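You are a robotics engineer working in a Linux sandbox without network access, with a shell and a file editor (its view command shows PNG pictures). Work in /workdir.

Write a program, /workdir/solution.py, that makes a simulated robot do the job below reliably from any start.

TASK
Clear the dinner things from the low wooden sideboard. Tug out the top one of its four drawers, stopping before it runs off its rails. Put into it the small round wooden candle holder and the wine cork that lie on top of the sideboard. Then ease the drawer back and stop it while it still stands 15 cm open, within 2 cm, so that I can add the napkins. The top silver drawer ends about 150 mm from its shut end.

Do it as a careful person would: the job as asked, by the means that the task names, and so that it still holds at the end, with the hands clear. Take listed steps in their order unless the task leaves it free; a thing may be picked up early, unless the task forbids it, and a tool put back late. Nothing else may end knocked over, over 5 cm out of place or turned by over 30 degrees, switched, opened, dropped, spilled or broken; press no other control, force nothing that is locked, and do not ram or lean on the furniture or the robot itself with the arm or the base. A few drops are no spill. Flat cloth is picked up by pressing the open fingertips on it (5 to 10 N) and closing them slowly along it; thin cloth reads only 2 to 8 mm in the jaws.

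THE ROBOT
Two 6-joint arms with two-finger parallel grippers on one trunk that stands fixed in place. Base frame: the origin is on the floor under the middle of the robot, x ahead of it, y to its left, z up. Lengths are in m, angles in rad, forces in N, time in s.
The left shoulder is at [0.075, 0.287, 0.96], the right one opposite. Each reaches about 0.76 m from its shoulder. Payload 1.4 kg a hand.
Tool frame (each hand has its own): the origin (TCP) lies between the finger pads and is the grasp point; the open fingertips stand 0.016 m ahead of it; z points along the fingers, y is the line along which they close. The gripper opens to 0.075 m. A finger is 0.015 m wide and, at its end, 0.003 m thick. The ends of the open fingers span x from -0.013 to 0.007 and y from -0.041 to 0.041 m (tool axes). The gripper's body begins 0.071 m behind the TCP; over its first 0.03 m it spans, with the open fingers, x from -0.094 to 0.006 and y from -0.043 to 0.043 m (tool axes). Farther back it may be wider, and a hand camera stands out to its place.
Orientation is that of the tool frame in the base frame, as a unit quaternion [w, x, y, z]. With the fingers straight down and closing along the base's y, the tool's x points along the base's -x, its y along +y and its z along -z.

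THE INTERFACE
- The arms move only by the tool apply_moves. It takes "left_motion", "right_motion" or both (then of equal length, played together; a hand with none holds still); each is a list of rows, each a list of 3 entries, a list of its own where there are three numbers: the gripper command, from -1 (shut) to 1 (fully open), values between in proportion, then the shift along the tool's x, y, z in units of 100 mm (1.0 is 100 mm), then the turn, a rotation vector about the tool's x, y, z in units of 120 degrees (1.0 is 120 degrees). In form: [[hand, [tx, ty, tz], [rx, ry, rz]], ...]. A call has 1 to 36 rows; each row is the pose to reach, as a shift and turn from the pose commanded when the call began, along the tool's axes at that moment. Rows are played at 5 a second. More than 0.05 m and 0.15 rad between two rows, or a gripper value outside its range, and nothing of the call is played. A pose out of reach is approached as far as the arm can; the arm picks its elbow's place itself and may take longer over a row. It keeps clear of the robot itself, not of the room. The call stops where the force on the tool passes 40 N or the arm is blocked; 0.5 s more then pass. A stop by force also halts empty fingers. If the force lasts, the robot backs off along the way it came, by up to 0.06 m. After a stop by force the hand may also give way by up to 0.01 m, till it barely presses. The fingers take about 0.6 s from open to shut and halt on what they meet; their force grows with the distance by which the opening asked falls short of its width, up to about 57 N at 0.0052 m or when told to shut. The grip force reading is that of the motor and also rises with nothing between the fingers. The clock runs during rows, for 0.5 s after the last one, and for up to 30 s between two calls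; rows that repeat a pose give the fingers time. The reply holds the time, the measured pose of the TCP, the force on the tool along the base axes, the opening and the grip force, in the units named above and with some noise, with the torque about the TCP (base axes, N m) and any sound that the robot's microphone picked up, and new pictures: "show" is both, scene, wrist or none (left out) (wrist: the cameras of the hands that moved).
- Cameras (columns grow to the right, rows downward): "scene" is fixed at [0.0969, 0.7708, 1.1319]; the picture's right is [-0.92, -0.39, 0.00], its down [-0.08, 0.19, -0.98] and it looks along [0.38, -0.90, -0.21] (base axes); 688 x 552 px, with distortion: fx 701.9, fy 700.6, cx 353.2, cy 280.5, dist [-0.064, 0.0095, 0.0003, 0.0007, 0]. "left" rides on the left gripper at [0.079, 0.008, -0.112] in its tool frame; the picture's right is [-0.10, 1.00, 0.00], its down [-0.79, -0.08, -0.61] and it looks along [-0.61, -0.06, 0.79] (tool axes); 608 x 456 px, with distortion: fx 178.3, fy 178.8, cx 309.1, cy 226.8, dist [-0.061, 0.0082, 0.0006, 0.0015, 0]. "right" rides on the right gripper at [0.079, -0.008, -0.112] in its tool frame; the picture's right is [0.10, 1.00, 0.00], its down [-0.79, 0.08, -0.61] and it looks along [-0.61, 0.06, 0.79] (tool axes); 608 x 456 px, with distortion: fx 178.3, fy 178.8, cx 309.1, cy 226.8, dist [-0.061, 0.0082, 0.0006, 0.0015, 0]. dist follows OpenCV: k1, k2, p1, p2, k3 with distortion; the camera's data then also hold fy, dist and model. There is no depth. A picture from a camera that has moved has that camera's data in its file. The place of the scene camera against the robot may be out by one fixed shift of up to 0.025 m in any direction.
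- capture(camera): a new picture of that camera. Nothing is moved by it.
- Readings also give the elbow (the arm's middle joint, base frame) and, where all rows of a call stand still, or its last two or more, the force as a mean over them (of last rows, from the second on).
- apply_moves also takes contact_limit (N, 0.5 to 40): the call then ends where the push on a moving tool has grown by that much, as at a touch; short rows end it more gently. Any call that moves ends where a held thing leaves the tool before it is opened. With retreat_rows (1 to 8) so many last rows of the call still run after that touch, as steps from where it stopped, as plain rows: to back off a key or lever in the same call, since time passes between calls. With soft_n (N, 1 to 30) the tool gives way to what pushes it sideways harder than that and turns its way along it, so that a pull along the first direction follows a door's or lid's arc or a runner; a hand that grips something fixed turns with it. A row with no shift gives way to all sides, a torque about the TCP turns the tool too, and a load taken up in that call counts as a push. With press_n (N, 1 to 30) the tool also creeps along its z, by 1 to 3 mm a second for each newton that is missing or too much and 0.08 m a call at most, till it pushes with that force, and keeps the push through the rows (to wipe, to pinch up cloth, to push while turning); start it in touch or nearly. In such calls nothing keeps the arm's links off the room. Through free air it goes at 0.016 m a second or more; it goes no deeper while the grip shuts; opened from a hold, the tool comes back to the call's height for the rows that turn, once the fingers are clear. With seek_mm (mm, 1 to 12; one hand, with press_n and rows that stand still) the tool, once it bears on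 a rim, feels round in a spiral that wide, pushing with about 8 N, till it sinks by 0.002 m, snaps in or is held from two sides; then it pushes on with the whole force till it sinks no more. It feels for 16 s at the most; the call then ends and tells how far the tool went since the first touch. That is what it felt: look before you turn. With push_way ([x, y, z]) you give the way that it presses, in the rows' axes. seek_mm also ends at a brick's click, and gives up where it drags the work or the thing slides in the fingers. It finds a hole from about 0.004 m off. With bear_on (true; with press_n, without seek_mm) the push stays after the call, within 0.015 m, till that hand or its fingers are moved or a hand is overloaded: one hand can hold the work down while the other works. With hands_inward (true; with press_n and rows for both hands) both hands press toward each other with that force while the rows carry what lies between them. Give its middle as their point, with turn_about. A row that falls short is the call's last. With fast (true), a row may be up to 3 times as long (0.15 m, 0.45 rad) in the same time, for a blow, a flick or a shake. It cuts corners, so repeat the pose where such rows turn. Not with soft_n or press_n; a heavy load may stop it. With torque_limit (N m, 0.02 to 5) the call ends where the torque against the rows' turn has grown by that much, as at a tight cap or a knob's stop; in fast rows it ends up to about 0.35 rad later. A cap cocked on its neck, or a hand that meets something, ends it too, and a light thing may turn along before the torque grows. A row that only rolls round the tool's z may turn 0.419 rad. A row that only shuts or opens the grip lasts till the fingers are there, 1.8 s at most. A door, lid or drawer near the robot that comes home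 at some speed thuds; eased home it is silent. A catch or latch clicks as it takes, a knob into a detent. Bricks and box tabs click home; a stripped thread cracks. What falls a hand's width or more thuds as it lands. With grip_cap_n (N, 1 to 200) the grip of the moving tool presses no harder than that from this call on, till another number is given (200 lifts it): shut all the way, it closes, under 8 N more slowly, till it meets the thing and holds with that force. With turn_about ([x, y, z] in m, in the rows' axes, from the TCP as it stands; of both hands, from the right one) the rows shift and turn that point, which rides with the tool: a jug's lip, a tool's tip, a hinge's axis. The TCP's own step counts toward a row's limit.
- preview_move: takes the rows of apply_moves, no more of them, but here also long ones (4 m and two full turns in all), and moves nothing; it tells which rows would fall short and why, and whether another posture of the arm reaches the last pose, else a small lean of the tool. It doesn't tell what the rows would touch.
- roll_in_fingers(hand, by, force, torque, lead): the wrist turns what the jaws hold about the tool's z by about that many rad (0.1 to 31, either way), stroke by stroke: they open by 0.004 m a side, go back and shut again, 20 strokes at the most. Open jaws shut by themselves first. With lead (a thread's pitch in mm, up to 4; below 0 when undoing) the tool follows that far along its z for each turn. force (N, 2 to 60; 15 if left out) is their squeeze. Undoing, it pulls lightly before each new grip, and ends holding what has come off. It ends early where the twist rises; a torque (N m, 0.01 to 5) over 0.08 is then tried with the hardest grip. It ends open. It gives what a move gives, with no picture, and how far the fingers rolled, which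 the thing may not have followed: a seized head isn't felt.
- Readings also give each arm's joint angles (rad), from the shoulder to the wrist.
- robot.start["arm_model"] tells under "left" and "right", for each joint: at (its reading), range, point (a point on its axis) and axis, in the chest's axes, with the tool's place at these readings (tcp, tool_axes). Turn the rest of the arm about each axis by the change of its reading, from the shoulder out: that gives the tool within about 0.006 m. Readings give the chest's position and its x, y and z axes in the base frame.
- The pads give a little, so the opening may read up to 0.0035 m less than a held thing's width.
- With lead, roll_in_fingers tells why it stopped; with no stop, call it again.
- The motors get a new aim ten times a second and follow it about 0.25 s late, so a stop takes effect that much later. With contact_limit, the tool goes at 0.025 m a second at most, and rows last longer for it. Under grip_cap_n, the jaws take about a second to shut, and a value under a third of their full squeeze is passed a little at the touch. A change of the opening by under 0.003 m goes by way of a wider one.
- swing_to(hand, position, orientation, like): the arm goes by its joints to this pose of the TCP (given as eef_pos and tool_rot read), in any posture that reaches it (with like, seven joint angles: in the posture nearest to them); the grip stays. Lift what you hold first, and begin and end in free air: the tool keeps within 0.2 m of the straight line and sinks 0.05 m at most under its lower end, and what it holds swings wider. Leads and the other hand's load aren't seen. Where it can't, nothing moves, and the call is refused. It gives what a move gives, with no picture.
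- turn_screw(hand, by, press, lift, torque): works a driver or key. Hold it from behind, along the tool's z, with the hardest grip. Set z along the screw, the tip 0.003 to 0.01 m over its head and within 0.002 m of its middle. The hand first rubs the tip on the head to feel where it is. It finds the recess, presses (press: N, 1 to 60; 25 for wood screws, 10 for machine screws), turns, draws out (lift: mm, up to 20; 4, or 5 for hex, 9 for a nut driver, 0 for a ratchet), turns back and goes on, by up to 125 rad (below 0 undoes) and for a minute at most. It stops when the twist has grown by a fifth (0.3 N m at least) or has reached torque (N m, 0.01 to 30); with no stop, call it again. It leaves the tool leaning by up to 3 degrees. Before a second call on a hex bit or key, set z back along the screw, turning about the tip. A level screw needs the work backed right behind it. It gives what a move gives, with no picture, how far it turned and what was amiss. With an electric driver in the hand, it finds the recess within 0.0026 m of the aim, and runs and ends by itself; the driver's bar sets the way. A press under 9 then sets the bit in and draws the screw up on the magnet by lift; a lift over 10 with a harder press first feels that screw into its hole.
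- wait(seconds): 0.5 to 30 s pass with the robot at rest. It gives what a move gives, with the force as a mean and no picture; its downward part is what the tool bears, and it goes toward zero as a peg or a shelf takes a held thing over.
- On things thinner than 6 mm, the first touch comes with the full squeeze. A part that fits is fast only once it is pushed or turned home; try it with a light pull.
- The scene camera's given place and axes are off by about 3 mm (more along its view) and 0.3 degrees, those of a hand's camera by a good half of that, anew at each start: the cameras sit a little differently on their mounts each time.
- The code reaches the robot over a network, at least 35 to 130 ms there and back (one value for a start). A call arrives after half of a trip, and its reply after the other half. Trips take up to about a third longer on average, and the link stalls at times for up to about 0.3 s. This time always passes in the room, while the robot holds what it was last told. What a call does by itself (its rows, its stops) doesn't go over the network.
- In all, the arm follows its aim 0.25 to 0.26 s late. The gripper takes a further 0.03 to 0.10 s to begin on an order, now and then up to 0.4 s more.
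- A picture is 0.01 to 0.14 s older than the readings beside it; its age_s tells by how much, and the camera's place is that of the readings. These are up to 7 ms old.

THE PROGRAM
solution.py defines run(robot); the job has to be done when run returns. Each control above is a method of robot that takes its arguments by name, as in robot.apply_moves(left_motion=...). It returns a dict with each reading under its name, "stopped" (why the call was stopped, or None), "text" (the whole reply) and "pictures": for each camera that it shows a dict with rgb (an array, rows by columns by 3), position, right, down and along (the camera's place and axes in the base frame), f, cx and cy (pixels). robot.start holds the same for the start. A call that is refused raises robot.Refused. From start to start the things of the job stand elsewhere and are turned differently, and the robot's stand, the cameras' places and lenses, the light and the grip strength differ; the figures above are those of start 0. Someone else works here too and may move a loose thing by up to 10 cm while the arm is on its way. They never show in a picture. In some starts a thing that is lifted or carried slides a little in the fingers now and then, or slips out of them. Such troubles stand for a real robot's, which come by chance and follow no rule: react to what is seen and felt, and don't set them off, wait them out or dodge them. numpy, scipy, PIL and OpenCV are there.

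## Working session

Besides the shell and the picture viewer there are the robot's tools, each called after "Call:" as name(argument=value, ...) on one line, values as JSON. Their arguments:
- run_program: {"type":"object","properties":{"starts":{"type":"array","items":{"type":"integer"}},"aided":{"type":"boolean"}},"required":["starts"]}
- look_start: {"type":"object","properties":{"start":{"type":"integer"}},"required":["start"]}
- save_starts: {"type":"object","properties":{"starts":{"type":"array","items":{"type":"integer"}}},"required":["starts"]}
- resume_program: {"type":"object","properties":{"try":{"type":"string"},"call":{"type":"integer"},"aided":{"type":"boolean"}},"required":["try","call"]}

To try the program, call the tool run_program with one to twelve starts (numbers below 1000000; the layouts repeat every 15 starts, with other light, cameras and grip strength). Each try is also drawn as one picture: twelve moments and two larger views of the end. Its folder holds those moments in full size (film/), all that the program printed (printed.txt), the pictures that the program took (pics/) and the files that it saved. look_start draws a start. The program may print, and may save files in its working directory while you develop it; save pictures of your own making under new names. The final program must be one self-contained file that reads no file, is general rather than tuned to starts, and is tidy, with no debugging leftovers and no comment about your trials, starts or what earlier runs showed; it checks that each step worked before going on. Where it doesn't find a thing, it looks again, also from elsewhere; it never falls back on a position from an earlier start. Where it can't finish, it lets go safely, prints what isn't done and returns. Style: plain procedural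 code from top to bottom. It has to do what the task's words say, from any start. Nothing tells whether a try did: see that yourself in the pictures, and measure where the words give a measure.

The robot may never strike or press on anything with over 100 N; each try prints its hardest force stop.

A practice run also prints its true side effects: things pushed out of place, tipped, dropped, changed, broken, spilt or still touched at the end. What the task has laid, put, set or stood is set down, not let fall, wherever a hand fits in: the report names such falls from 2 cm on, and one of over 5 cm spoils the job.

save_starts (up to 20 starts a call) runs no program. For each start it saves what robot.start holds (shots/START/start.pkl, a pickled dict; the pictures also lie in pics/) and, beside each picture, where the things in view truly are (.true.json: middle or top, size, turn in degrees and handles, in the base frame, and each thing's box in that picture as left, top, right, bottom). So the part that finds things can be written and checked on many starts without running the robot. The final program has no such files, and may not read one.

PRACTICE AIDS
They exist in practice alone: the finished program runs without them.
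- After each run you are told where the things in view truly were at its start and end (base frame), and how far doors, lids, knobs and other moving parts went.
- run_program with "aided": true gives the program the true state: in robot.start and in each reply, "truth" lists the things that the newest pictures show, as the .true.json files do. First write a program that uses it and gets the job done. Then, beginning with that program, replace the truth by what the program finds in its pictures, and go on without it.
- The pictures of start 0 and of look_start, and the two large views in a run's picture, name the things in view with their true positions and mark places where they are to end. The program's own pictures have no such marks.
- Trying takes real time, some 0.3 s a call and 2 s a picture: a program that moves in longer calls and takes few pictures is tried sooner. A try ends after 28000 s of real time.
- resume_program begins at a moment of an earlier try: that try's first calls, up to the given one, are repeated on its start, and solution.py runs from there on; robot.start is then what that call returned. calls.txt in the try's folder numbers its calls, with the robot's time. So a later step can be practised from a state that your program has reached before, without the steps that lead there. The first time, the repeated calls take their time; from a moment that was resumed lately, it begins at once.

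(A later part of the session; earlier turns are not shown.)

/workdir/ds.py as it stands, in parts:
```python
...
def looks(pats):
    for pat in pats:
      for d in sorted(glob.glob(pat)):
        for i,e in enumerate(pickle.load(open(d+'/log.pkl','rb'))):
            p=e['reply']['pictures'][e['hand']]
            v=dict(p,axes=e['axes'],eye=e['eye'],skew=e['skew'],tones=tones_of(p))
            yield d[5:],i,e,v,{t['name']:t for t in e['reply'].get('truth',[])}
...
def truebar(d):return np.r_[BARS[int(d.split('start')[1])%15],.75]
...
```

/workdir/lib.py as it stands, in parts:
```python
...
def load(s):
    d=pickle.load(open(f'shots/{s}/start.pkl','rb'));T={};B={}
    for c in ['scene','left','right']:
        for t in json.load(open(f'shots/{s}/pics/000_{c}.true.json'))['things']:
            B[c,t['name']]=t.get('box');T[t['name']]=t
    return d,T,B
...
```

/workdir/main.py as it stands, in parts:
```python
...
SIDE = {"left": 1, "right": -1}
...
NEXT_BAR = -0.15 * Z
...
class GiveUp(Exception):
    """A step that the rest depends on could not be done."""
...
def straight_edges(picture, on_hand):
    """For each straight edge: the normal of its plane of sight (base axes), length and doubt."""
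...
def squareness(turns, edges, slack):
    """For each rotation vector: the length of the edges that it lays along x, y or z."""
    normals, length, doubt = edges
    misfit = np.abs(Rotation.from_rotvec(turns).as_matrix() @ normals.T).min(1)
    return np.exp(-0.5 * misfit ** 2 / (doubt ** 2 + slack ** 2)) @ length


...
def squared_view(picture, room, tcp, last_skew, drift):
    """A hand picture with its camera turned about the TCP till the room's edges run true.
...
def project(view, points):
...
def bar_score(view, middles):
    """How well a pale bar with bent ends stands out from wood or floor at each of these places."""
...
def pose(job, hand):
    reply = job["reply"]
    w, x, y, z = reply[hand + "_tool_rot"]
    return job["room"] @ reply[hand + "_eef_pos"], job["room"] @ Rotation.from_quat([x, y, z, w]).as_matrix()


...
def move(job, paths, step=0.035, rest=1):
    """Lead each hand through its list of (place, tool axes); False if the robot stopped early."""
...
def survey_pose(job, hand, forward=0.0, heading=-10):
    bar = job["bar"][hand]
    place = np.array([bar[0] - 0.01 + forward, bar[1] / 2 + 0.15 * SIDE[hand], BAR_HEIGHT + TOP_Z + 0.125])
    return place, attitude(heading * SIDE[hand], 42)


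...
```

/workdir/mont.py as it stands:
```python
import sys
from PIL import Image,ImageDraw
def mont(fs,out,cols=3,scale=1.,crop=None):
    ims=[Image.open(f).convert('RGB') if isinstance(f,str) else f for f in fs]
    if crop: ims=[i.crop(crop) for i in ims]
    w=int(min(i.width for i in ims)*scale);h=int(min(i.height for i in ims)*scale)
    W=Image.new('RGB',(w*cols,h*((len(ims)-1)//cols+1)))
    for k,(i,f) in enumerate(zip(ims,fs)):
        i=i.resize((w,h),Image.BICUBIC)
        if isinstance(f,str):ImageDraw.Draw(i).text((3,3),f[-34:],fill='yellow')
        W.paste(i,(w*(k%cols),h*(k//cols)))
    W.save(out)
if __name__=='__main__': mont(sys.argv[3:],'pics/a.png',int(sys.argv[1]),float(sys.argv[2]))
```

View /workdir/pics/a.png

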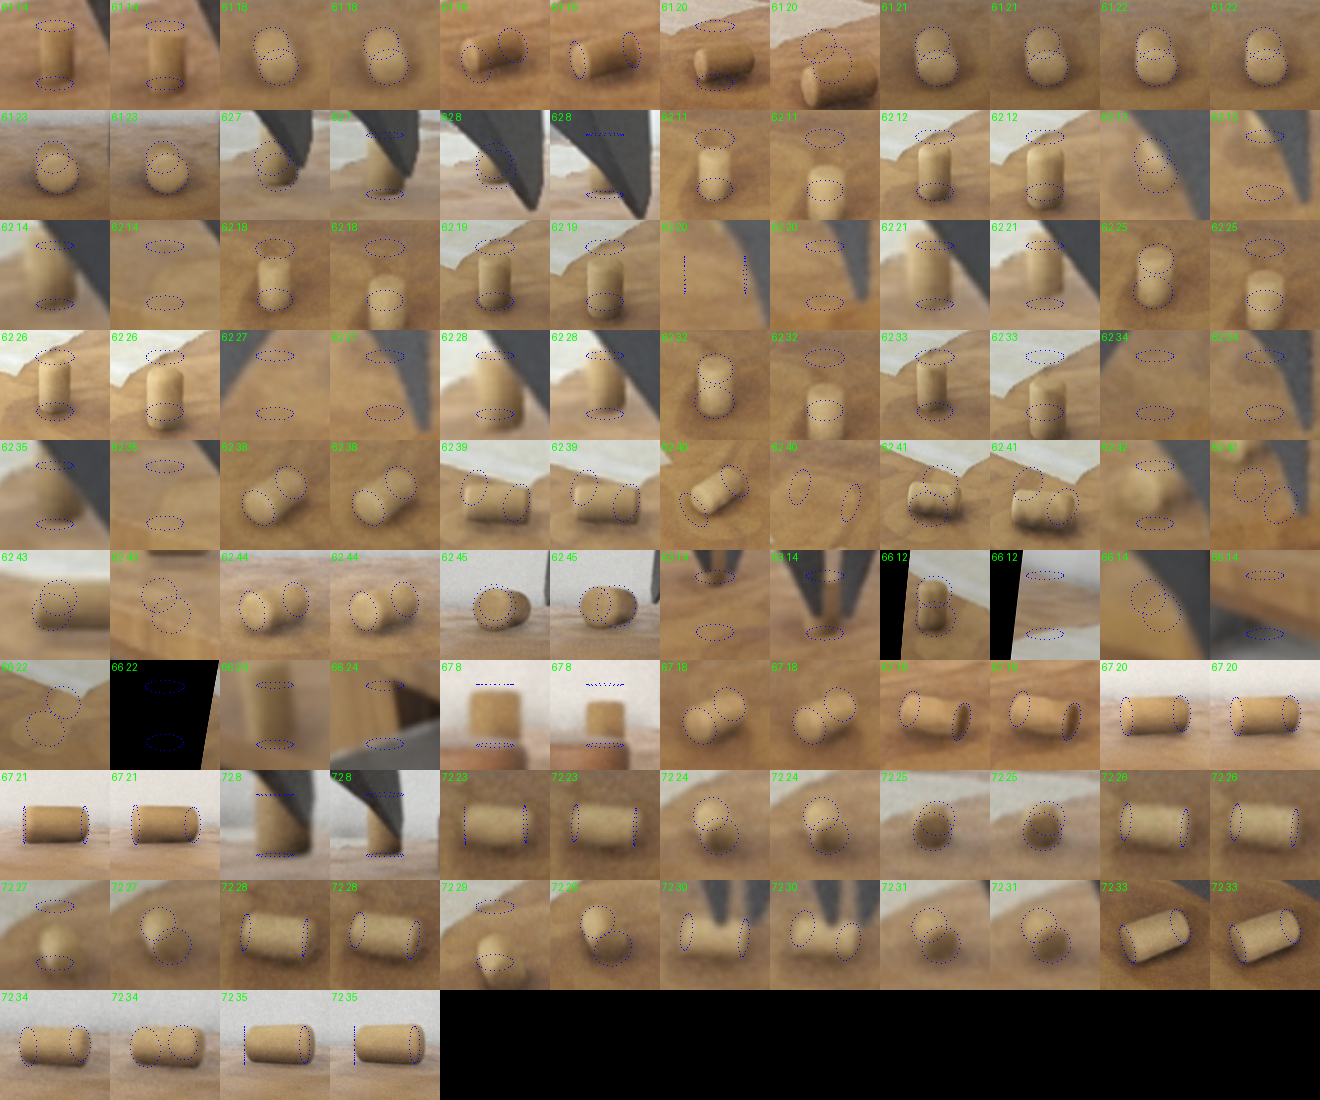

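```bash
cd /workdir && cat > t23.py <<'EOF'
from ds import *
import sys
prev={};D=[]
for d,i,e,v,T in looks(sys.argv[1:]):
    hand=e['hand'];p=e['reply']['pictures'][hand];tcp=e['room']@np.array(e['reply'][hand+'_eef_pos'])
    f=squared_view(p,e['room'],tcp,e['skew'],3.5)
    a=Rotation.from_matrix(e['skew']).as_rotvec(degrees=True);b=Rotation.from_matrix(f['skew']).as_rotvec(degrees=True)
    n,l,db=straight_edges(p,True);q=squareness(np.radians([a,b]),(n@e['room'].T,l,db),0)
    D.append(np.linalg.norm(a-b))
    if np.linalg.norm(a-b)>1.2 or (d=='012_start62' and 8<i<15):print(d,i,e['tag'],hand,a.round(1),b.round(1),q.round(),round(p['age_s'],2))
print(np.percentile(D,[50,90,99]))
EOF
python t23.py 'runs/012*' 'runs/011*' | head -70; grep -B3 -E "^look (9|11|13) " runs/012_start62/log.txt | cut -c1-150
```

```text
012_start61 8 still_there right [-0.1 -3.8  1. ] [ 0.8 -4.3  1.9] [1188. 1127.] 0.1
012_start61 17 still_there left [0.8 1.1 0.7] [ 1.3  1.  -0.9] [1381. 1308.] 0.09
012_start62 9 survey left [ 0.  -2.6 -0.3] [ 0.1 -2.6 -0.3] [3687. 3699.] 0.04
012_start62 10 survey right [-1.1 -3.3  2.7] [-1.  -3.3  2.9] [4018. 3996.] 0.03
012_start62 11 survey left [ 0.3 -4.4  0.1] [-1.9 -7.1 -1.1] [1637. 2768.] 0.06
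012_start62 12 survey right [ 0.7 -6.3  2.6] [ 0.9 -6.7  2.7] [4142. 4616.] 0.04
012_start62 13 survey left [ 0.7  0.4 -0.8] [ 0.7  1.1 -0.9] [4457. 4884.] 0.04
012_start62 14 survey right [-2.  -1.4  2.8] [-2.1  1.5  2.8] [3565. 4617.] 0.04
012_start62 18 survey left [-0.4 -4.7 -0.2] [-1.7 -6.6 -0.9] [1800. 2594.] 0.03
012_start62 20 survey left [ 1.4 -0.9 -0.8] [ 1.6  3.8 -0.9] [3014. 4676.] 0.05
012_start62 21 survey right [-1.8 -1.7  2.8] [-1.7  0.8  2.8] [4045. 4628.] 0.03
012_start62 25 survey left [-0.5 -4.6 -0.4] [-1.3 -6.7 -0.9] [1891. 2660.] 0.03
012_start62 28 survey right [-1.7 -1.7  2.8] [-1.6  0.1  2.8] [4109. 4782.] 0.03
012_start62 32 survey left [-0.5 -4.5 -0.3] [-1.6 -6.6 -1. ] [1930. 2764.] 0.06
012_start62 35 survey right [-2.4 -0.5  2.7] [-2.2  2.5  2.8] [3810. 5073.] 0.05
012_start62 40 survey left [-0.4 -4.8 -0.4] [-1.3 -6.5 -0.8] [2026. 2842.] 0.04
012_start62 42 survey left [ 1.6  1.1 -0.7] [ 1.7  4.4 -0.9] [3327. 4763.] 0.02
012_start62 43 survey right [-2.5 -0.7  2.7] [-2.3  2.6  2.9] [3718. 4983.] 0.04
012_start62 51 survey left [-0.1 -4.  -0. ] [-0.9 -7.3 -0.5] [1660. 2588.] 0.04
012_start62 54 survey right [-1.8 -1.1  2.9] [-1.8  0.9  2.9] [3869. 4535.] 0.05
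012_start62 58 survey left [-0.2 -4.7 -0.1] [-1.5 -7.3 -0.8] [1815. 2667.] 0.06
012_start62 61 survey right [-1.5 -2.5  2.8] [-1.8  1.   2.9] [3153. 4981.] 0.05
012_start62 65 survey left [-0.5 -4.8 -0.3] [-1.2 -6.8 -0.8] [1954. 2560.] 0.04
012_start62 72 survey left [-0.6 -4.6 -0.3] [-1.7 -6.8 -1. ] [2034. 2861.] 0.05
012_start62 75 survey right [-1.9 -1.8  2.7] [-1.9 -0.2  2.7] [3927. 4383.] 0.04
012_start62 79 survey left [ 0.4 -3.8  0.1] [-1.7 -6.8 -0.9] [1491. 2583.] 0.05
012_start62 82 survey right [-2.  -1.5  2.8] [-2.   0.6  2.9] [3977. 4517.] 0.04
012_start63 8 still_there right [-0.3  0.4 -1.3] [-1.2 -1.6 -4.1] [1249. 1301.] 0.04
012_start63 17 still_there right [-0.9  0.1 -1.5] [-3.3 -2.7 -8.4] [1583. 1863.] 0.05
012_start63 20 still_there left [0.5 0.1 2.4] [1.3 0.2 3.7] [4010. 3900.] 0.02
012_start66 12 survey right [ 5.  -6.9 -1.9] [ 5.1 -9.3 -1.7] [2267. 3891.] 0.04
012_start66 14 survey right [ 2.  -4.5 -1.7] [-0.1  6.5 -2. ] [1773. 4409.] 0.03
012_start66 24 survey right [ 1.5 -4.3 -1.9] [ 0.3  4.6 -2.1] [2164. 4562.] 0.04
012_start66 34 survey right [ 4.6 -6.4 -1.9] [ 4.7 -8.  -1.8] [2543. 3843.] 0.05
012_start66 36 survey right [ 1.4 -2.3 -1.9] [ 1.3  2.8 -2.1] [2859. 4480.] 0.03
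012_start67 16 still_there right [-4.9 -0.9  1. ] [-5.8 -2.4 -0.5] [2425. 2085.] 0.03
012_start72 7 still_there right [-3.5 -1.8 -0. ] [-4.1 -2.2 -1.1] [2797. 2767.] 0.04
011_start45 8 still_there right [ 1.9 -1.6 -1.5] [ 0.6 -1.8 -2.9] [1915. 2032.] 0.05
011_start45 15 grip_bar right [ 1.6 -2.3 -1.8] [ 1.6 -3.9 -1.8] [2611. 2529.] 0.03
011_start46 12 still_there left [-0.3  1.1  0.5] [2.3 1.3 0.1] [1427. 1478.] 0.03
011_start46 14 seen_in_drawer left [0.4 1.1 0.3] [0.5 1.9 1.4] [1867. 1679.] 0.04
011_start48 8 still_there right [-0.7 -0.4 -0.9] [-1.6 -2.  -1.6] [1227. 1360.] 0.04
011_start48 12 still_there right [-0.6  0.3 -1.4] [-4.8 -4.9 -8.9] [1590. 2054.] 0.03
011_start49 15 grip_bar right [ 0.4 -8.3  4.1] [ 0.4 -9.8  4.3] [2780. 2874.] 0.04
011_start52 12 still_there right [-5.2 -0.6  1.2] [-6.3 -1.1  0.3] [2194. 2198.] 0.02
011_start53 13 still_there left [ 2.2  0.3 -0.6] [ 1.1  0.1 -1.3] [2260. 2145.] 0.03
011_start58 10 still_there right [ 0.9  2.8 -0.4] [1.9 2.7 0.7] [1997. 1895.] 0.03
[0.134 1.038 4.77 ]
   64.1 r [0.526 0.029 0.906] lag [ -2  -1 -11] F [ 3.6  1.7 -1.4] w 0.0  
   66.9 l [0.594 0.155 0.952] lag [-5  3  2] F [-11.1   3.4  -2.5] w 0.004  
   66.9 r [ 0.599 -0.147  0.957] lag [0 4 7] F [-6.9 -2.2 -1.5] w 0.004  
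look 9 survey left [ 0.  -2.6 -0.3]
--
seen survey right 2.41 wine cork 1.358 [0.759 0.075 0.816]  true [0.753 0.069 0.845] 0
   71.6 l [0.636 0.16  0.943] lag [-6  3 -7] F [-5.8  3.  -1.1] w 0.004  
   71.6 r [ 0.635 -0.16   0.935] lag [ -3  -4 -15] F [9.  2.1 2.4] w 0.004  
look 11 survey left [ 0.3 -4.4  0.1]
--
seen survey right 0.50 wine cork 1.635 [0.692 0.023 0.819]  true [0.753 0.069 0.845] 0
   76.2 l [0.544 0.153 0.934] lag [ -5   0 -16] F [-3.1  1.  -4.2] w 0.004  
   76.2 r [ 0.545 -0.15   0.942] lag [-4  0 -8] F [-5.9 -0.8 -3.4] w 0.004  
look 13 survey left [ 0.7  0.4 -0.8]
```

```bash
cd /workdir && cat > t24.py <<'EOF'
from ds import *
import sys
R=[]
for d,i,e,v,T in looks(['runs/008*','runs/009*','runs/010*','runs/011*','runs/012*']):
    hand=e['hand'];p=e['reply']['pictures'][hand];tcp=e['room']@np.array(e['reply'][hand+'_eef_pos'])
    f=squared_view(p,e['room'],tcp,e['skew'],3.5)
    a=Rotation.from_matrix(e['skew']).as_rotvec(degrees=True);b=Rotation.from_matrix(f['skew']).as_rotvec(degrees=True)
    n,l,db=straight_edges(p,True);q=squareness(np.radians([a,b]),(n@e['room'].T,l,db),0)
    w,x,y,z=e['reply'][hand+'_tool_rot']
    R.append(dict(d=d,i=i,tag=e['tag'],hand=hand,a=a,b=b,q=q,tcp=tcp,R=e['room']@Rotation.from_quat([x,y,z,w]).as_matrix(),j=np.array(e['reply'][hand+'_joint angles']),edges=(n@e['room'].T,l,db)))
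pickle.dump(R,open('sk.pkl','wb'))
EOF
python t24.py; cat > t25.py <<'EOF'
from ds import *
R=pickle.load(open('sk.pkl','rb'));last={};G={}
for r in R:
    p=last.get((r['d'],r['hand']));last[r['d'],r['hand']]=r
    if p is None:continue
    ang=Rotation.from_matrix(p['R'].T@r['R']).magnitude()
    G.setdefault((p['tag'],r['tag']),[]).append((np.linalg.norm(p['tcp']-r['tcp']),ang,np.linalg.norm(p['j']-r['j']),np.linalg.norm(p['b']-r['b']),np.linalg.norm(p['a']-r['a']),r['q'][1],np.linalg.norm(r['a']-r['b'])))
for k,g in G.items():
    g=np.array(g)
    if len(g)>3:print(k,len(g),'dp,ang,dj',np.median(g[:,:3],0).round(2),'dfree',np.percentile(g[:,3],[50,90,100]).round(1),'dprior',np.percentile(g[:,4],[50,90,100]).round(1),'q',np.percentile(g[:,5],[10,50]).round(),'a-b',np.percentile(g[:,6],[50,90,100]).round(1))
for r in R:
    if r['d']=='012_start66' and r['hand']=='right' and r['i']<17:print(r['i'],r['tag'],r['b'].round(1),r['j'])
EOF
python t25.py
```

```text
('find_sideboard', 'find_sideboard') 88 dp,ang,dj [0.32 0.36 1.27] dfree [1.  1.4 2.2] dprior [0.9 1.3 1.9] q [4547. 5234.] a-b [0.1 0.1 0.3]
('find_sideboard', 'survey') 88 dp,ang,dj [0.01 0.01 0.03] dfree [0.2 0.3 0.7] dprior [0.1 0.2 0.4] q [4508. 5146.] a-b [0.1 0.2 0.3]
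('survey', 'grip_bar') 43 dp,ang,dj [0.21 1.45 1.36] dfree [1.  1.5 3.8] dprior [0.8 1.2 2.8] q [2255. 2660.] a-b [0.1 0.3 0.8]
('survey', 'still_there') 60 dp,ang,dj [0.14 0.32 0.64] dfree [1.  4.5 7.1] dprior [0.8 2.9 4.2] q [1970. 3244.] a-b [0.3 1.  2.7]
('still_there', 'still_there') 115 dp,ang,dj [0.05 0.03 0.4 ] dfree [ 0.8  2.7 10.8] dprior [0.4 0.7 1.5] q [1583. 2975.] a-b [ 0.3  2.  10.1]
('still_there', 'put_in') 72 dp,ang,dj [0.27 0.92 1.03] dfree [ 2.1  4.2 10.4] dprior [1.6 2.8 4.1] q [2516. 2927.] a-b [0.2 0.7 2.3]
('put_in', 'seen_in_drawer') 72 dp,ang,dj [0.02 0.03 0.09] dfree [0.5 1.2 2.9] dprior [0.3 0.5 0.9] q [2420. 2821.] a-b [0.2 0.7 2.9]
('grip_bar', 'still_there') 38 dp,ang,dj [0.19 1.39 1.24] dfree [1.4 1.9 2.8] dprior [1.  1.5 1.7] q [2243. 3213.] a-b [0.2 0.8 1.2]
('seen_in_drawer', 'trace_extra') 20 dp,ang,dj [0.13 0.59 1.56] dfree [1.9 4.  5.3] dprior [1.7 3.2 3.9] q [3108. 3890.] a-b [0.1 0.7 2.6]
('trace_extra', 'grip_bar') 11 dp,ang,dj [0.16 0.57 1.76] dfree [1.  3.4 3.7] dprior [1.  2.5 2.6] q [2984. 3349.] a-b [0.2 0.9 1.9]
('grip_bar', 'measure_drawer') 40 dp,ang,dj [0.33 1.49 1.58] dfree [1.2 2.3 6.3] dprior [1.1 2.2 4.7] q [3942. 4786.] a-b [0.  0.1 0.1]
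('trace_extra', 'measure_drawer') 11 dp,ang,dj [0.37 1.11 2.07] dfree [1.8 4.8 5.8] dprior [1.7 4.6 5.2] q [4015. 4707.] a-b [0.1 0.2 0.2]
('seen_in_drawer', 'still_there') 13 dp,ang,dj [0.25 0.86 1.06] dfree [1.9 2.5 3.1] dprior [1.6 2.  2.2] q [2136. 3366.] a-b [0.1 0.8 1. ]
('seen_in_drawer', 'survey') 6 dp,ang,dj [0.23 1.12 1.15] dfree [1.7 3.1 3.2] dprior [1.5 2.9 3. ] q [3616. 4073.] a-b [0.1 0.1 0.1]
('still_there', 'survey') 30 dp,ang,dj [0.19 0.29 1.  ] dfree [1.  2.4 8.5] dprior [0.7 1.3 1.7] q [3324. 3815.] a-b [0.1 0.2 0.3]
('survey', 'survey') 96 dp,ang,dj [0.06 0.35 1.08] dfree [ 3.9  9.3 16.6] dprior [1.8 5.4 6.7] q [2591. 4193.] a-b [ 0.4  3.1 11.2]
('survey', 'measure_drawer') 7 dp,ang,dj [0.33 0.35 1.27] dfree [0.8 1.4 1.7] dprior [0.7 1.4 1.9] q [4442. 5201.] a-b [0.  0.1 0.1]
('seen_in_drawer', 'grip_bar') 24 dp,ang,dj [0.22 0.95 1.35] dfree [2.  3.8 5.4] dprior [1.7 3.2 4.1] q [2644. 3354.] a-b [0.2 1.  1.5]
('seen_in_drawer', 'measure_drawer') 19 dp,ang,dj [0.47 1.19 2.04] dfree [2.7 3.3 4. ] dprior [2.2 3.2 3.5] q [4836. 5191.] a-b [0.1 0.1 0.2]
('survey', 'seen_in_drawer') 10 dp,ang,dj [0.19 0.91 1.59] dfree [ 1.2 10.8 12.3] dprior [1.1 3.2 4. ] q [3581. 4052.] a-b [0.1 0.2 0.3]
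1 find_sideboard [ 2.  -2.9 -2.3] [ 0.18  -0.255  0.     1.806  1.215  1.613  0.086]
3 find_sideboard [ 3.  -2.2 -1.8] [0.281 0.672 0.    1.136 0.665 1.63  0.047]
5 survey [ 3.  -2.3 -1.8] [0.29  0.705 0.    1.082 0.668 1.651 0.04 ]
10 survey [ 2.7 -2.5 -2.1] [0.29  0.702 0.    1.089 0.675 1.655 0.035]
12 survey [ 5.1 -9.3 -1.7] [0.307 1.126 0.    0.353 1.072 1.885 0.312]
14 survey [-0.1  6.5 -2. ] [ 0.288  0.55   0.     1.286  0.689  1.491 -0.171]
16 seen_in_drawer [ 4.2 -5.1 -2.9] [ 0.628  1.187  0.     0.496  1.435  1.461 -0.576]
```

```bash
cd /workdir && cat > t26.py <<'EOF'
from ds import *
for d,i,e,v,T in looks(['runs/012_start66','runs/012_start72']):
    if i>16 or i<4:continue
    hand=e['hand'];r=e['reply'];p=r['pictures'][hand];w,x,y,z=r[hand+'_tool_rot'];R=Rotation.from_quat([x,y,z,w]).as_matrix()
    print(d[-2:],i,e['tag'],hand,r['t'],r[hand+'_eef_pos'],R.T@(np.array(p['position'])-r[hand+'_eef_pos']),R.T@p['along'],'tilt %.1f'%np.degrees(np.arccos(-R[2,2])),np.array(r[hand+'_joint angles'])[[1,3,4]],p['age_s'])
print(r['text'])
EOF
python t26.py; grep -B3 -E "^look (9|11|13) " runs/012_start66/log.txt | cut -c1-150
```

```text
66 4 survey left 6.5 [0.5961, 0.1515, 0.9404] [ 0.079  0.008 -0.112] [-0.61  -0.059  0.79 ] tilt 42.6 [0.632 1.283 0.489] 0.044
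66 5 survey right 6.5 [0.601, -0.1504, 0.9533] [ 0.079 -0.008 -0.113] [-0.61   0.061  0.79 ] tilt 39.5 [0.705 1.082 0.668] 0.015
66 6 grip_bar left 16.5 [0.5638, -0.0052, 0.8077] [ 0.079  0.008 -0.112] [-0.609 -0.06   0.791] tilt 47.3 [1.044 1.236 0.195] 0.037
66 7 still_there left 39.9 [0.6636, 0.0164, 0.9005] [ 0.079  0.008 -0.112] [-0.61  -0.058  0.79 ] tilt 60.8 [0.942 1.107 0.031] 0.019
66 8 still_there left 42.7 [0.7109, 0.0138, 0.8633] [ 0.079  0.008 -0.112] [-0.611 -0.061  0.79 ] tilt 64.5 [1.197 0.812 0.005] 0.035
66 9 survey left 65.0 [0.5958, 0.1467, 0.9583] [ 0.079  0.008 -0.113] [-0.609 -0.059  0.791] tilt 44.9 [0.593 1.293 0.475] 0.018
66 10 survey right 65.0 [0.5989, -0.1528, 0.9526] [ 0.079 -0.007 -0.113] [-0.609  0.059  0.791] tilt 39.0 [0.702 1.089 0.675] 0.042
66 11 survey left 69.6 [0.6567, 0.1516, 0.954] [ 0.079  0.007 -0.113] [-0.614 -0.059  0.787] tilt 43.8 [1.033 0.515 0.885] 0.021
66 12 survey right 69.6 [0.6377, -0.1576, 0.9366] [ 0.082 -0.007 -0.108] [-0.601  0.061  0.797] tilt 37.9 [1.126 0.353 1.072] 0.035
66 13 survey left 74.5 [0.5459, 0.1494, 0.9428] [ 0.079  0.008 -0.113] [-0.608 -0.06   0.791] tilt 42.5 [0.44  1.566 0.4  ] 0.039
66 14 survey right 74.5 [0.5509, -0.1488, 0.9572] [ 0.081 -0.007 -0.11 ] [-0.596  0.063  0.8  ] tilt 35.5 [0.55  1.286 0.689] 0.03
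66 15 seen_in_drawer left 82.6 [0.4745, -0.0091, 0.8679] [ 0.078  0.008 -0.113] [-0.611 -0.058  0.79 ] tilt 11.9 [1.141 0.499 1.309] 0.026
66 16 seen_in_drawer right 88.9 [0.455, -0.0198, 0.8484] [ 0.078 -0.008 -0.111] [-0.609  0.06   0.791] tilt 6.4 [1.187 0.496 1.435] 0.037
72 4 survey left 7.0 [0.5987, 0.1208, 0.9524] [ 0.079  0.008 -0.112] [-0.609 -0.06   0.791] tilt 42.6 [0.677 1.159 0.565] 0.045
72 5 survey right 7.0 [0.5974, -0.178, 0.9529] [ 0.078 -0.007 -0.113] [-0.609  0.059  0.791] tilt 41.4 [0.618 1.243 0.557] 0.021
72 6 grip_bar right 17.1 [0.5635, -0.0508, 0.7988] [ 0.078 -0.008 -0.113] [-0.609  0.06   0.791] tilt 43.4 [0.925 1.468 0.093] 0.025
72 7 still_there right 40.5 [0.6737, -0.0895, 0.8933] [ 0.078 -0.007 -0.113] [-0.609  0.06   0.791] tilt 55.9 [0.913 1.126 0.127] 0.038
72 8 still_there right 43.2 [0.7143, -0.0791, 0.852] [ 0.078 -0.008 -0.112] [-0.609  0.059  0.791] tilt 57.7 [1.169 0.824 0.141] 0.029
72 9 survey left 66.0 [0.5999, 0.1218, 0.9526] [ 0.079  0.008 -0.112] [-0.609 -0.06   0.791] tilt 42.8 [0.679 1.159 0.562] 0.022
72 10 survey right 66.0 [0.5964, -0.1749, 0.9531] [ 0.078 -0.007 -0.113] [-0.609  0.058  0.791] tilt 41.2 [0.623 1.232 0.567] 0.028
72 11 survey left 70.7 [0.6488, 0.1255, 0.95] [ 0.08   0.008 -0.112] [-0.606 -0.06   0.793] tilt 41.8 [1.115 0.353 0.991] 0.028
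72 12 survey right 70.7 [0.6564, -0.1789, 0.9547] [ 0.08  -0.008 -0.112] [-0.606  0.058  0.794] tilt 40.3 [1.096 0.361 1.016] 0.037
72 13 still_there right 82.4 [0.7585, -0.0391, 0.8943] [ 0.078 -0.008 -0.112] [-0.61   0.062  0.79 ] tilt 67.7 [ 1.264  0.75  -0.038] 0.044
72 14 survey left 87.8 [0.5985, 0.1218, 0.9521] [ 0.079  0.008 -0.112] [-0.608 -0.06   0.792] tilt 43.5 [0.661 1.196 0.529] 0.048
72 15 survey right 87.8 [0.5969, -0.1766, 0.942] [ 0.079 -0.008 -0.113] [-0.609  0.06   0.791] tilt 40.2 [0.642 1.239 0.56 ] 0.047
72 16 still_there right 95.8 [0.6294, -0.2205, 0.8915] [ 0.079 -0.007 -0.113] [-0.609  0.059  0.791] tilt 42.0 [0.752 1.271 0.386] 0.044
taken
   62.2 l [ 0.528 -0.037  0.906] lag [  1   2 -11] F [-1.3  1.  -3. ] w 0.0  
   65.0 l [0.597 0.143 0.958] lag [ 0 -3  8] F [-3.   0.7  0.2] w 0.004  
   65.0 r [ 0.598 -0.157  0.953] lag [-3 -3  3] F [-4.5 -1.8 -0.7] w 0.004  
look 9 survey left [ 0.3  1.6 -0.1]
--
seen survey right 1.08 wine cork 1.636 [0.731 0.151 0.825] lying [0.699 0.715 0.   ] true [0.71  0.14  0.845] 0
   69.6 l [0.658 0.147 0.954] lag [1 1 4] F [-12.9   4.2  -3.4] w 0.004  
   69.6 r [ 0.637 -0.162  0.937] lag [ -5  -4 -13] F [ 1.4  0.1 -1.1] w 0.004  
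look 11 survey left [0.3 1.7 0.2]
--
seen survey right 0.17 wine cork 0.885 [0.637 0.017 0.822] lying [0.815 0.58  0.   ] true [0.71  0.14  0.845] 0
   74.5 l [0.547 0.146 0.943] lag [ 0  0 -7] F [ 2.1 -1.2 -0.7] w 0.004  
   74.5 r [ 0.55  -0.153  0.957] lag [-1  1  7] F [-9.5 -1.5 -3.1] w 0.004  
look 13 survey left [ 0.4  1.9 -0.1]
```

```bash
cd /workdir && cat > x3.py <<'EOF'


def survey(job, names):
    for forward, heading in ((0, -10), (0.06, 10), (-0.05, -25), (0, -10)):
        move(job, {hand: [survey_pose(job, hand, forward, heading)] for hand in SIDE})
        for k in range(4):
            out = []
            for hand in SIDE:
                p = job["robot"].capture(camera=hand)["pictures"][hand]
                v = squared_view(p, job["room"], pose(job, hand)[0], job["skew"][hand], 4.5)
                out += [Rotation.from_matrix(v["skew"]).as_rotvec(degrees=True).round(1), np.array(job["reply"][hand + "_joint angles"])[[1, 3, 4]]]
            print(forward, job["reply"]["t"], *out)
            job["reply"] = job["robot"].wait(seconds=0.5)
    raise GiveUp("test")
EOF
cat main.py dbg.py x3.py > solution.py
```

```text
(no output)
```

Call:
run_program(starts=[66,62], aided=true)

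```text
start 66: the program ran to its end; ended at 39 s after 60 calls; force stops 0; side effects: none; picture: runs/013_start66/film.png
truly, at the start (base frame, m): top silver drawer middle [0.786, 0.0, 0.707], slid to 0.0 (shut 0.0, open 0.31); candle holder middle [0.721, 0.013, 0.838], turned 35.0 degrees; wine cork middle [0.71, 0.14, 0.845], turned -160.0 degrees
truly, at the end (base frame, m): top silver drawer middle [0.786, 0.0, 0.707], slid to 0.0 (shut 0.0, open 0.31); candle holder middle [0.721, 0.013, 0.838], turned 35.0 degrees; wine cork middle [0.71, 0.14, 0.845], turned -160.0 degrees
truly, parts that move: top silver drawer slides from 0 (shut) to 310 (open) mm: 0 at the start, 0 to 0 on the way, 0 at the end; third silver drawer slides from 0 (shut) to 310 (open) mm: 0 at the start, 0 to 0 on the way, 0 at the end
0 6.4 [0.1 1.9 0. ] [0.637 1.265 0.501] [ 3.  -2.3 -1.7] [0.705 1.086 0.67 ]
0 7.8 [-0.1  1.9 -0.3] [0.637 1.265 0.501] [ 3.  -2.2 -1.7] [0.705 1.086 0.67 ]
0 9.1 [ 0.2  1.9 -0. ] [0.637 1.265 0.501] [ 3.  -2.2 -1.7] [0.705 1.086 0.67 ]
0 10.5 [-0.1  1.8 -0.1] [0.637 1.265 0.501] [ 2.9 -2.2 -1.8] [0.705 1.086 0.67 ]
0.06 13.2 [ 0.5  1.7 -0.2] [1.019 0.545 0.864] [ 4.8 -8.  -1.6] [1.105 0.405 1.03 ]
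0.06 14.6 [ 0.   2.  -0.4] [1.038 0.501 0.885] [ 3.  -3.  -1.8] [1.091 0.405 1.016]
0.06 15.9 [0.6 1.8 0.1] [1.038 0.499 0.888] [ 3.1 -2.6 -1.7] [1.1   0.396 1.025]
0.06 17.3 [ 0.3  1.7 -0.2] [1.038 0.499 0.888] [ 2.9 -2.7 -1.7] [1.098 0.396 1.025]
-0.05 20.4 [ 0.4  2.  -0. ] [0.436 1.573 0.393] [ 0.5  5.3 -1.6] [0.497 1.431 0.527]
-0.05 21.8 [ 0.1  1.8 -0.2] [0.436 1.573 0.393] [ 2.6 -1.8 -1.5] [0.497 1.433 0.545]
-0.05 23.2 [ 0.1  1.9 -0.2] [0.436 1.573 0.393] [ 2.6 -2.  -1.6] [0.497 1.422 0.545]
-0.05 24.5 [-0.   1.9 -0.5] [0.436 1.573 0.393] [ 2.7 -1.9 -1.5] [0.497 1.422 0.545]
0 27.1 [ 0.3  1.8 -0. ] [0.602 1.29  0.48 ] [ 3.  -2.2 -1.7] [0.705 1.082 0.668]
0 28.4 [ 0.2  1.7 -0. ] [0.602 1.29  0.48 ] [ 2.9 -2.2 -1.7] [0.705 1.082 0.668]
0 29.8 [ 0.2  1.8 -0. ] [0.606 1.285 0.483] [ 2.8 -2.3 -1.7] [0.705 1.08  0.668]
0 31.2 [0.5 1.9 0. ] [0.606 1.285 0.483] [ 2.9 -2.3 -1.8] [0.705 1.08  0.668]
Not done: the top drawer is not left 150 mm open (test).
Not done: the candle holder was not seen in the drawer.
Not done: the wine cork was not seen in the drawer.

start 62: the program ran to its end; ended at 37 s after 60 calls; force stops 0; side effects: none; picture: runs/013_start62/film.png
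truly, at the start (base frame, m): top silver drawer middle [0.786, 0.0, 0.707], slid to 0.0 (shut 0.0, open 0.31); candle holder middle [0.668, -0.071, 0.838], turned 23.0 degrees; wine cork middle [0.753, 0.069, 0.845], turned 88.0 degrees
truly, at the end (base frame, m): top silver drawer middle [0.786, 0.0, 0.707], slid to 0.0 (shut 0.0, open 0.31); candle holder middle [0.668, -0.071, 0.838], turned 23.0 degrees; wine cork middle [0.753, 0.069, 0.845], turned 88.0 degrees
truly, parts that move: top silver drawer slides from 0 (shut) to 310 (open) mm: 0 at the start, 0 to 0 on the way, 0 at the end; third silver drawer slides from 0 (shut) to 310 (open) mm: 0 at the start, 0 to 0 on the way, 0 at the end
0 6.3 [-0.1 -2.4 -0.8] [0.679 1.126 0.66 ] [-1.2 -2.8  2.5] [0.67  1.141 0.656]
0 7.5 [ 0.  -2.4 -0.7] [0.679 1.126 0.66 ] [-1.  -2.8  2.6] [0.67  1.141 0.656]
0 8.8 [-0.  -2.4 -0.6] [0.679 1.126 0.66 ] [-1.  -2.9  2.7] [0.67  1.141 0.656]
0 10.1 [-0.  -2.4 -0.7] [0.679 1.124 0.66 ] [-1.  -2.9  2.6] [0.67  1.141 0.656]
0.06 12.7 [-1.4 -6.4 -1. ] [1.107 0.37  1.066] [ 0.6 -6.5  2.6] [1.147 0.284 1.126]
0.06 13.9 [-0.1 -3.1 -0.8] [1.117 0.37  1.059] [-0.9 -1.8  2.7] [1.155 0.276 1.117]
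0.06 15.1 [ 0.9 -2.5 -0.4] [1.117 0.377 1.059] [-0.9 -1.7  2.6] [1.155 0.276 1.117]
0.06 16.4 [ 0.7 -2.3 -0.5] [1.115 0.379 1.059] [-0.7 -1.7  2.7] [1.155 0.276 1.117]
-0.05 19.4 [ 1.5  3.4 -1.1] [0.48  1.485 0.506] [-1.9  0.1  2.9] [0.483 1.494 0.499]
-0.05 20.7 [ 0.1 -2.5 -0.8] [0.48  1.475 0.508] [-1.  -3.3  2.8] [0.482 1.489 0.508]
-0.05 21.9 [-0.1 -2.6 -0.9] [0.48  1.473 0.508] [-1.  -3.4  2.8] [0.482 1.487 0.508]
-0.05 23.2 [ 0.1 -2.5 -0.8] [0.48  1.473 0.508] [-1.  -3.5  2.9] [0.482 1.487 0.508]
0 25.6 [-0.1 -2.6 -0.8] [0.674 1.14  0.635] [-1.1 -2.9  2.6] [0.67  1.145 0.641]
0 26.8 [-0.1 -2.5 -0.7] [0.674 1.14  0.635] [-1.  -2.9  2.6] [0.668 1.145 0.641]
0 28.1 [ 0.1 -2.4 -0.7] [0.674 1.14  0.635] [-1.  -2.9  2.7] [0.668 1.145 0.641]
0 29.4 [-0.1 -2.6 -0.9] [0.674 1.14  0.635] [-0.9 -2.9  2.7] [0.668 1.145 0.641]
Not done: the top drawer is not left 150 mm open (test).
Not done: the candle holder was not seen in the drawer.
Not done: the wine cork was not seen in the drawer.
```

```bash
cd /workdir && cp main.py main_v2.py && cat > t27.py <<'EOF'
from ds import *
from mont import mont
from PIL import Image
ims=[]
FINGER=np.array([[0.007,0,0.016],[-0.007,0,0.016],[-0.007,0.004,0.016],[0.016,0.016,-0.025],[0.03,0.024,-0.055],[0.03,0.024,-0.075],[0.03,0,-0.075],[-0.03,0,-0.075],[-0.03,0,-0.045]])
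for d,i,e,v,T in looks(['runs/011_start45','runs/011_start51','runs/011_start53']):
    if i not in ((5,8,10) if '45' in d else (4,8,10) if '51' in d else (7,12,14)):continue
    hand=e['hand'];r=e['reply'];w,x,y,z=r[hand+'_tool_rot'];R=e['skew']@e['room']@Rotation.from_quat([x,y,z,w]).as_matrix();tcp=e['room']@r[hand+'_eef_pos']
    g=v['rgb'].copy()
    for s in(-1,1):
        P=tcp+((FINGER+r[hand+'_gripper_width']/2*Y)*[1,s,1])@R.T
        h=cv2.convexHull(np.stack(project(v,P),1).round().astype(np.int32));cv2.polylines(g,[h],True,(255,0,0))
    ims.append(Image.fromarray(g[120:400,130:490]).rotate(180))
mont(ims,'pics/a.png',3,1.2)
EOF
python t27.py
```

```text
(no output)
```

View /workdir/pics/a.png

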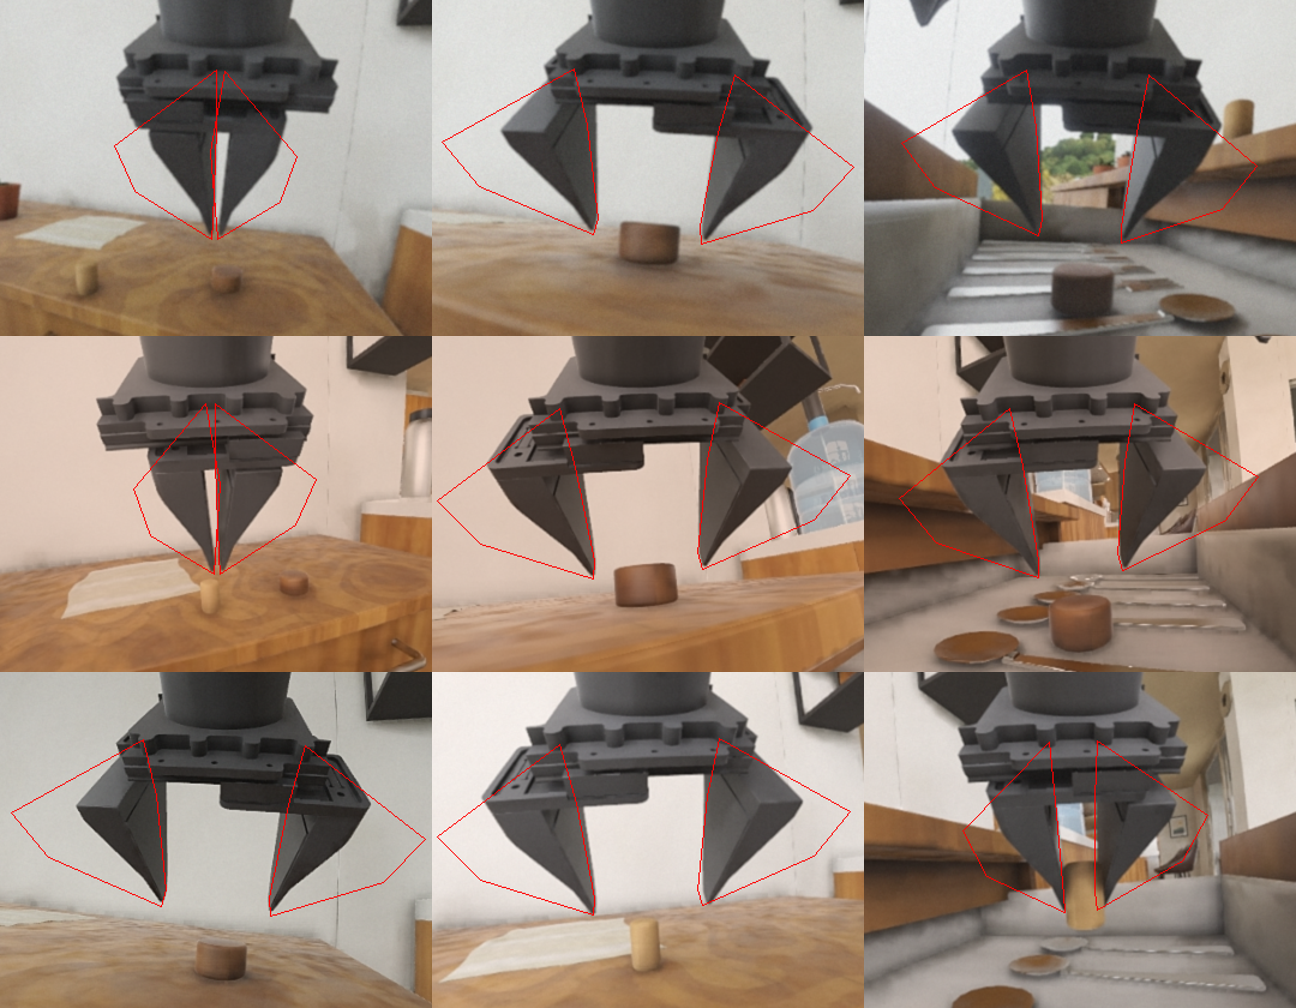

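```bash
cd /workdir && cat > t28.py <<'EOF'
from ds import *
for d,i,e,v,T in looks(['runs/011*','runs/008*']):
    if i in(4,5):
        b=e['bar'][e['hand']]
        print(d,e['hand'][0],round(v['f']),v['rgb'].shape[0],(1000*(b-truebar(d))).round(),bar_score(v,np.array([b,b+NEXT_BAR])).round(2),project(v,np.array([b,b+NEXT_BAR]))[1].round(),end='\n' if i==5 else ' | ')
EOF
python t28.py
```

```text
011_start45 l 178 456 [-5.  3.  3.] [0.75 0.43] [96. 20.] | 011_start45 r 178 456 [-3. -4.  2.] [0.84 0.34] [78.  1.]
011_start46 l 178 456 [-3. -2.  6.] [0.78 0.3 ] [83.  5.] | 011_start46 r 178 456 [-1. -5. -0.] [0.83 0.52] [92. 18.]
011_start47 l 178 456 [-2.  4. -0.] [0.75 0.33] [84.  9.] | 011_start47 r 178 456 [-1.  0. -1.] [0.84 0.46] [84.  8.]
011_start48 l 178 456 [-0. -5. -2.] [0.76 0.43] [90. 16.] | 011_start48 r 178 456 [-4.  3. 11.] [0.82 0.39] [83.  5.]
011_start49 l 178 456 [-2.  5. -0.] [0.72 0.33] [88. 13.] | 011_start49 r 178 456 [-3. -5. -0.] [0.85 0.35] [78.  1.]
011_start50 l 178 456 [ 1. -5.  2.] [0.73 0.51] [100.  26.] | 011_start50 r 178 456 [-2. -0.  3.] [0.82 0.34] [79.  2.]
011_start51 l 178 456 [-4. -2. 12.] [0.74 0.59] [105.  29.] | 011_start51 r 178 456 [-1.  1. -0.] [0.84 0.39] [81.  6.]
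011_start52 l 178 456 [-4.  2.  4.] [0.75 0.39] [90. 14.] | 011_start52 r 178 456 [-3.  6.  6.] [0.78 0.54] [96. 19.]
011_start53 l 178 456 [ -3. -11.   4.] [0.76 0.31] [88. 11.] | 011_start53 r 178 456 [-2.  4. 17.] [0.78 0.87] [114.  39.]
011_start54 l 178 456 [-3. -7.  3.] [0.78 0.39] [90. 14.] | 011_start54 r 178 456 [-4. -4.  8.] [0.83 0.49] [90. 12.]
011_start58 l 178 456 [-3. -2.  9.] [0.76 0.51] [100.  25.] | 011_start58 r 178 456 [-0.  5. 11.] [0.84 0.44] [89. 10.]
011_start59 l 178 456 [-2.  2.  4.] [0.77 0.33] [87. 11.] | 011_start59 r 178 456 [-0.  1.  6.] [0.85 0.44] [86.  8.]
008_start10 l 178 456 [-3. -2.  2.] [0.78 0.26] [77.  0.] | 008_start10 r 178 456 [-1.  3.  8.] [0.84 0.56] [97. 21.]
008_start11 l 178 456 [-3.  0.  3.] [0.73 0.31] [82.  5.] | 008_start11 r 178 456 [-3. 18. 20.] [0.75 0.64] [107.  29.]
008_start13 l 178 456 [-4. -5.  8.] [0.74 0.45] [98. 22.] | 008_start13 r 178 456 [-7.  1. 17.] [0.78 0.74] [108.  32.]
008_start14 l 178 456 [-3.  3.  4.] [0.78 0.44] [94. 18.] | 008_start14 r 178 456 [-2.  6.  4.] [0.82 0.45] [85.  8.]
008_start2 l 178 456 [-2.  2.  0.] [0.78 0.26] [80.  2.] | 008_start2 r 178 456 [-4. -3. -1.] [0.81 0.39] [82.  6.]
008_start3 l 178 456 [-3.  4.  3.] [0.68 0.3 ] [90. 14.] | 008_start3 r 178 456 [-3.  2. 10.] [0.85 0.37] [84.  6.]
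008_start4 l 178 456 [-1.  8. -4.] [0.69 0.32] [86. 11.] | 008_start4 r 178 456 [-3.  4. -4.] [0.82 0.34] [77.  1.]
008_start5 l 178 456 [-4. -2.  6.] [0.75 0.62] [104.  29.] | 008_start5 r 178 456 [-3. -0. -0.] [0.81 0.3 ] [75. -3.]
008_start6 l 178 456 [-7. -5. 11.] [0.77 0.45] [100.  23.] | 008_start6 r 178 456 [-2. -8.  0.] [0.83 0.4 ] [81.  5.]
008_start7 l 178 456 [-3.  0.  4.] [0.77 0.4 ] [91. 15.] | 008_start7 r 178 456 [-3.  2. 10.] [0.82 0.48] [92. 15.]
008_start8 l 178 456 [-2. -2.  6.] [0.77 0.24] [81.  3.] | 008_start8 r 178 456 [-6.  9. 20.] [0.77 0.85] [115.  39.]
008_start9 l 178 456 [-8.  0.  4.] [0.69 0.35] [89. 13.] | 008_start9 r 178 456 [-2.  6. 10.] [0.85 0.54] [96. 19.]
```

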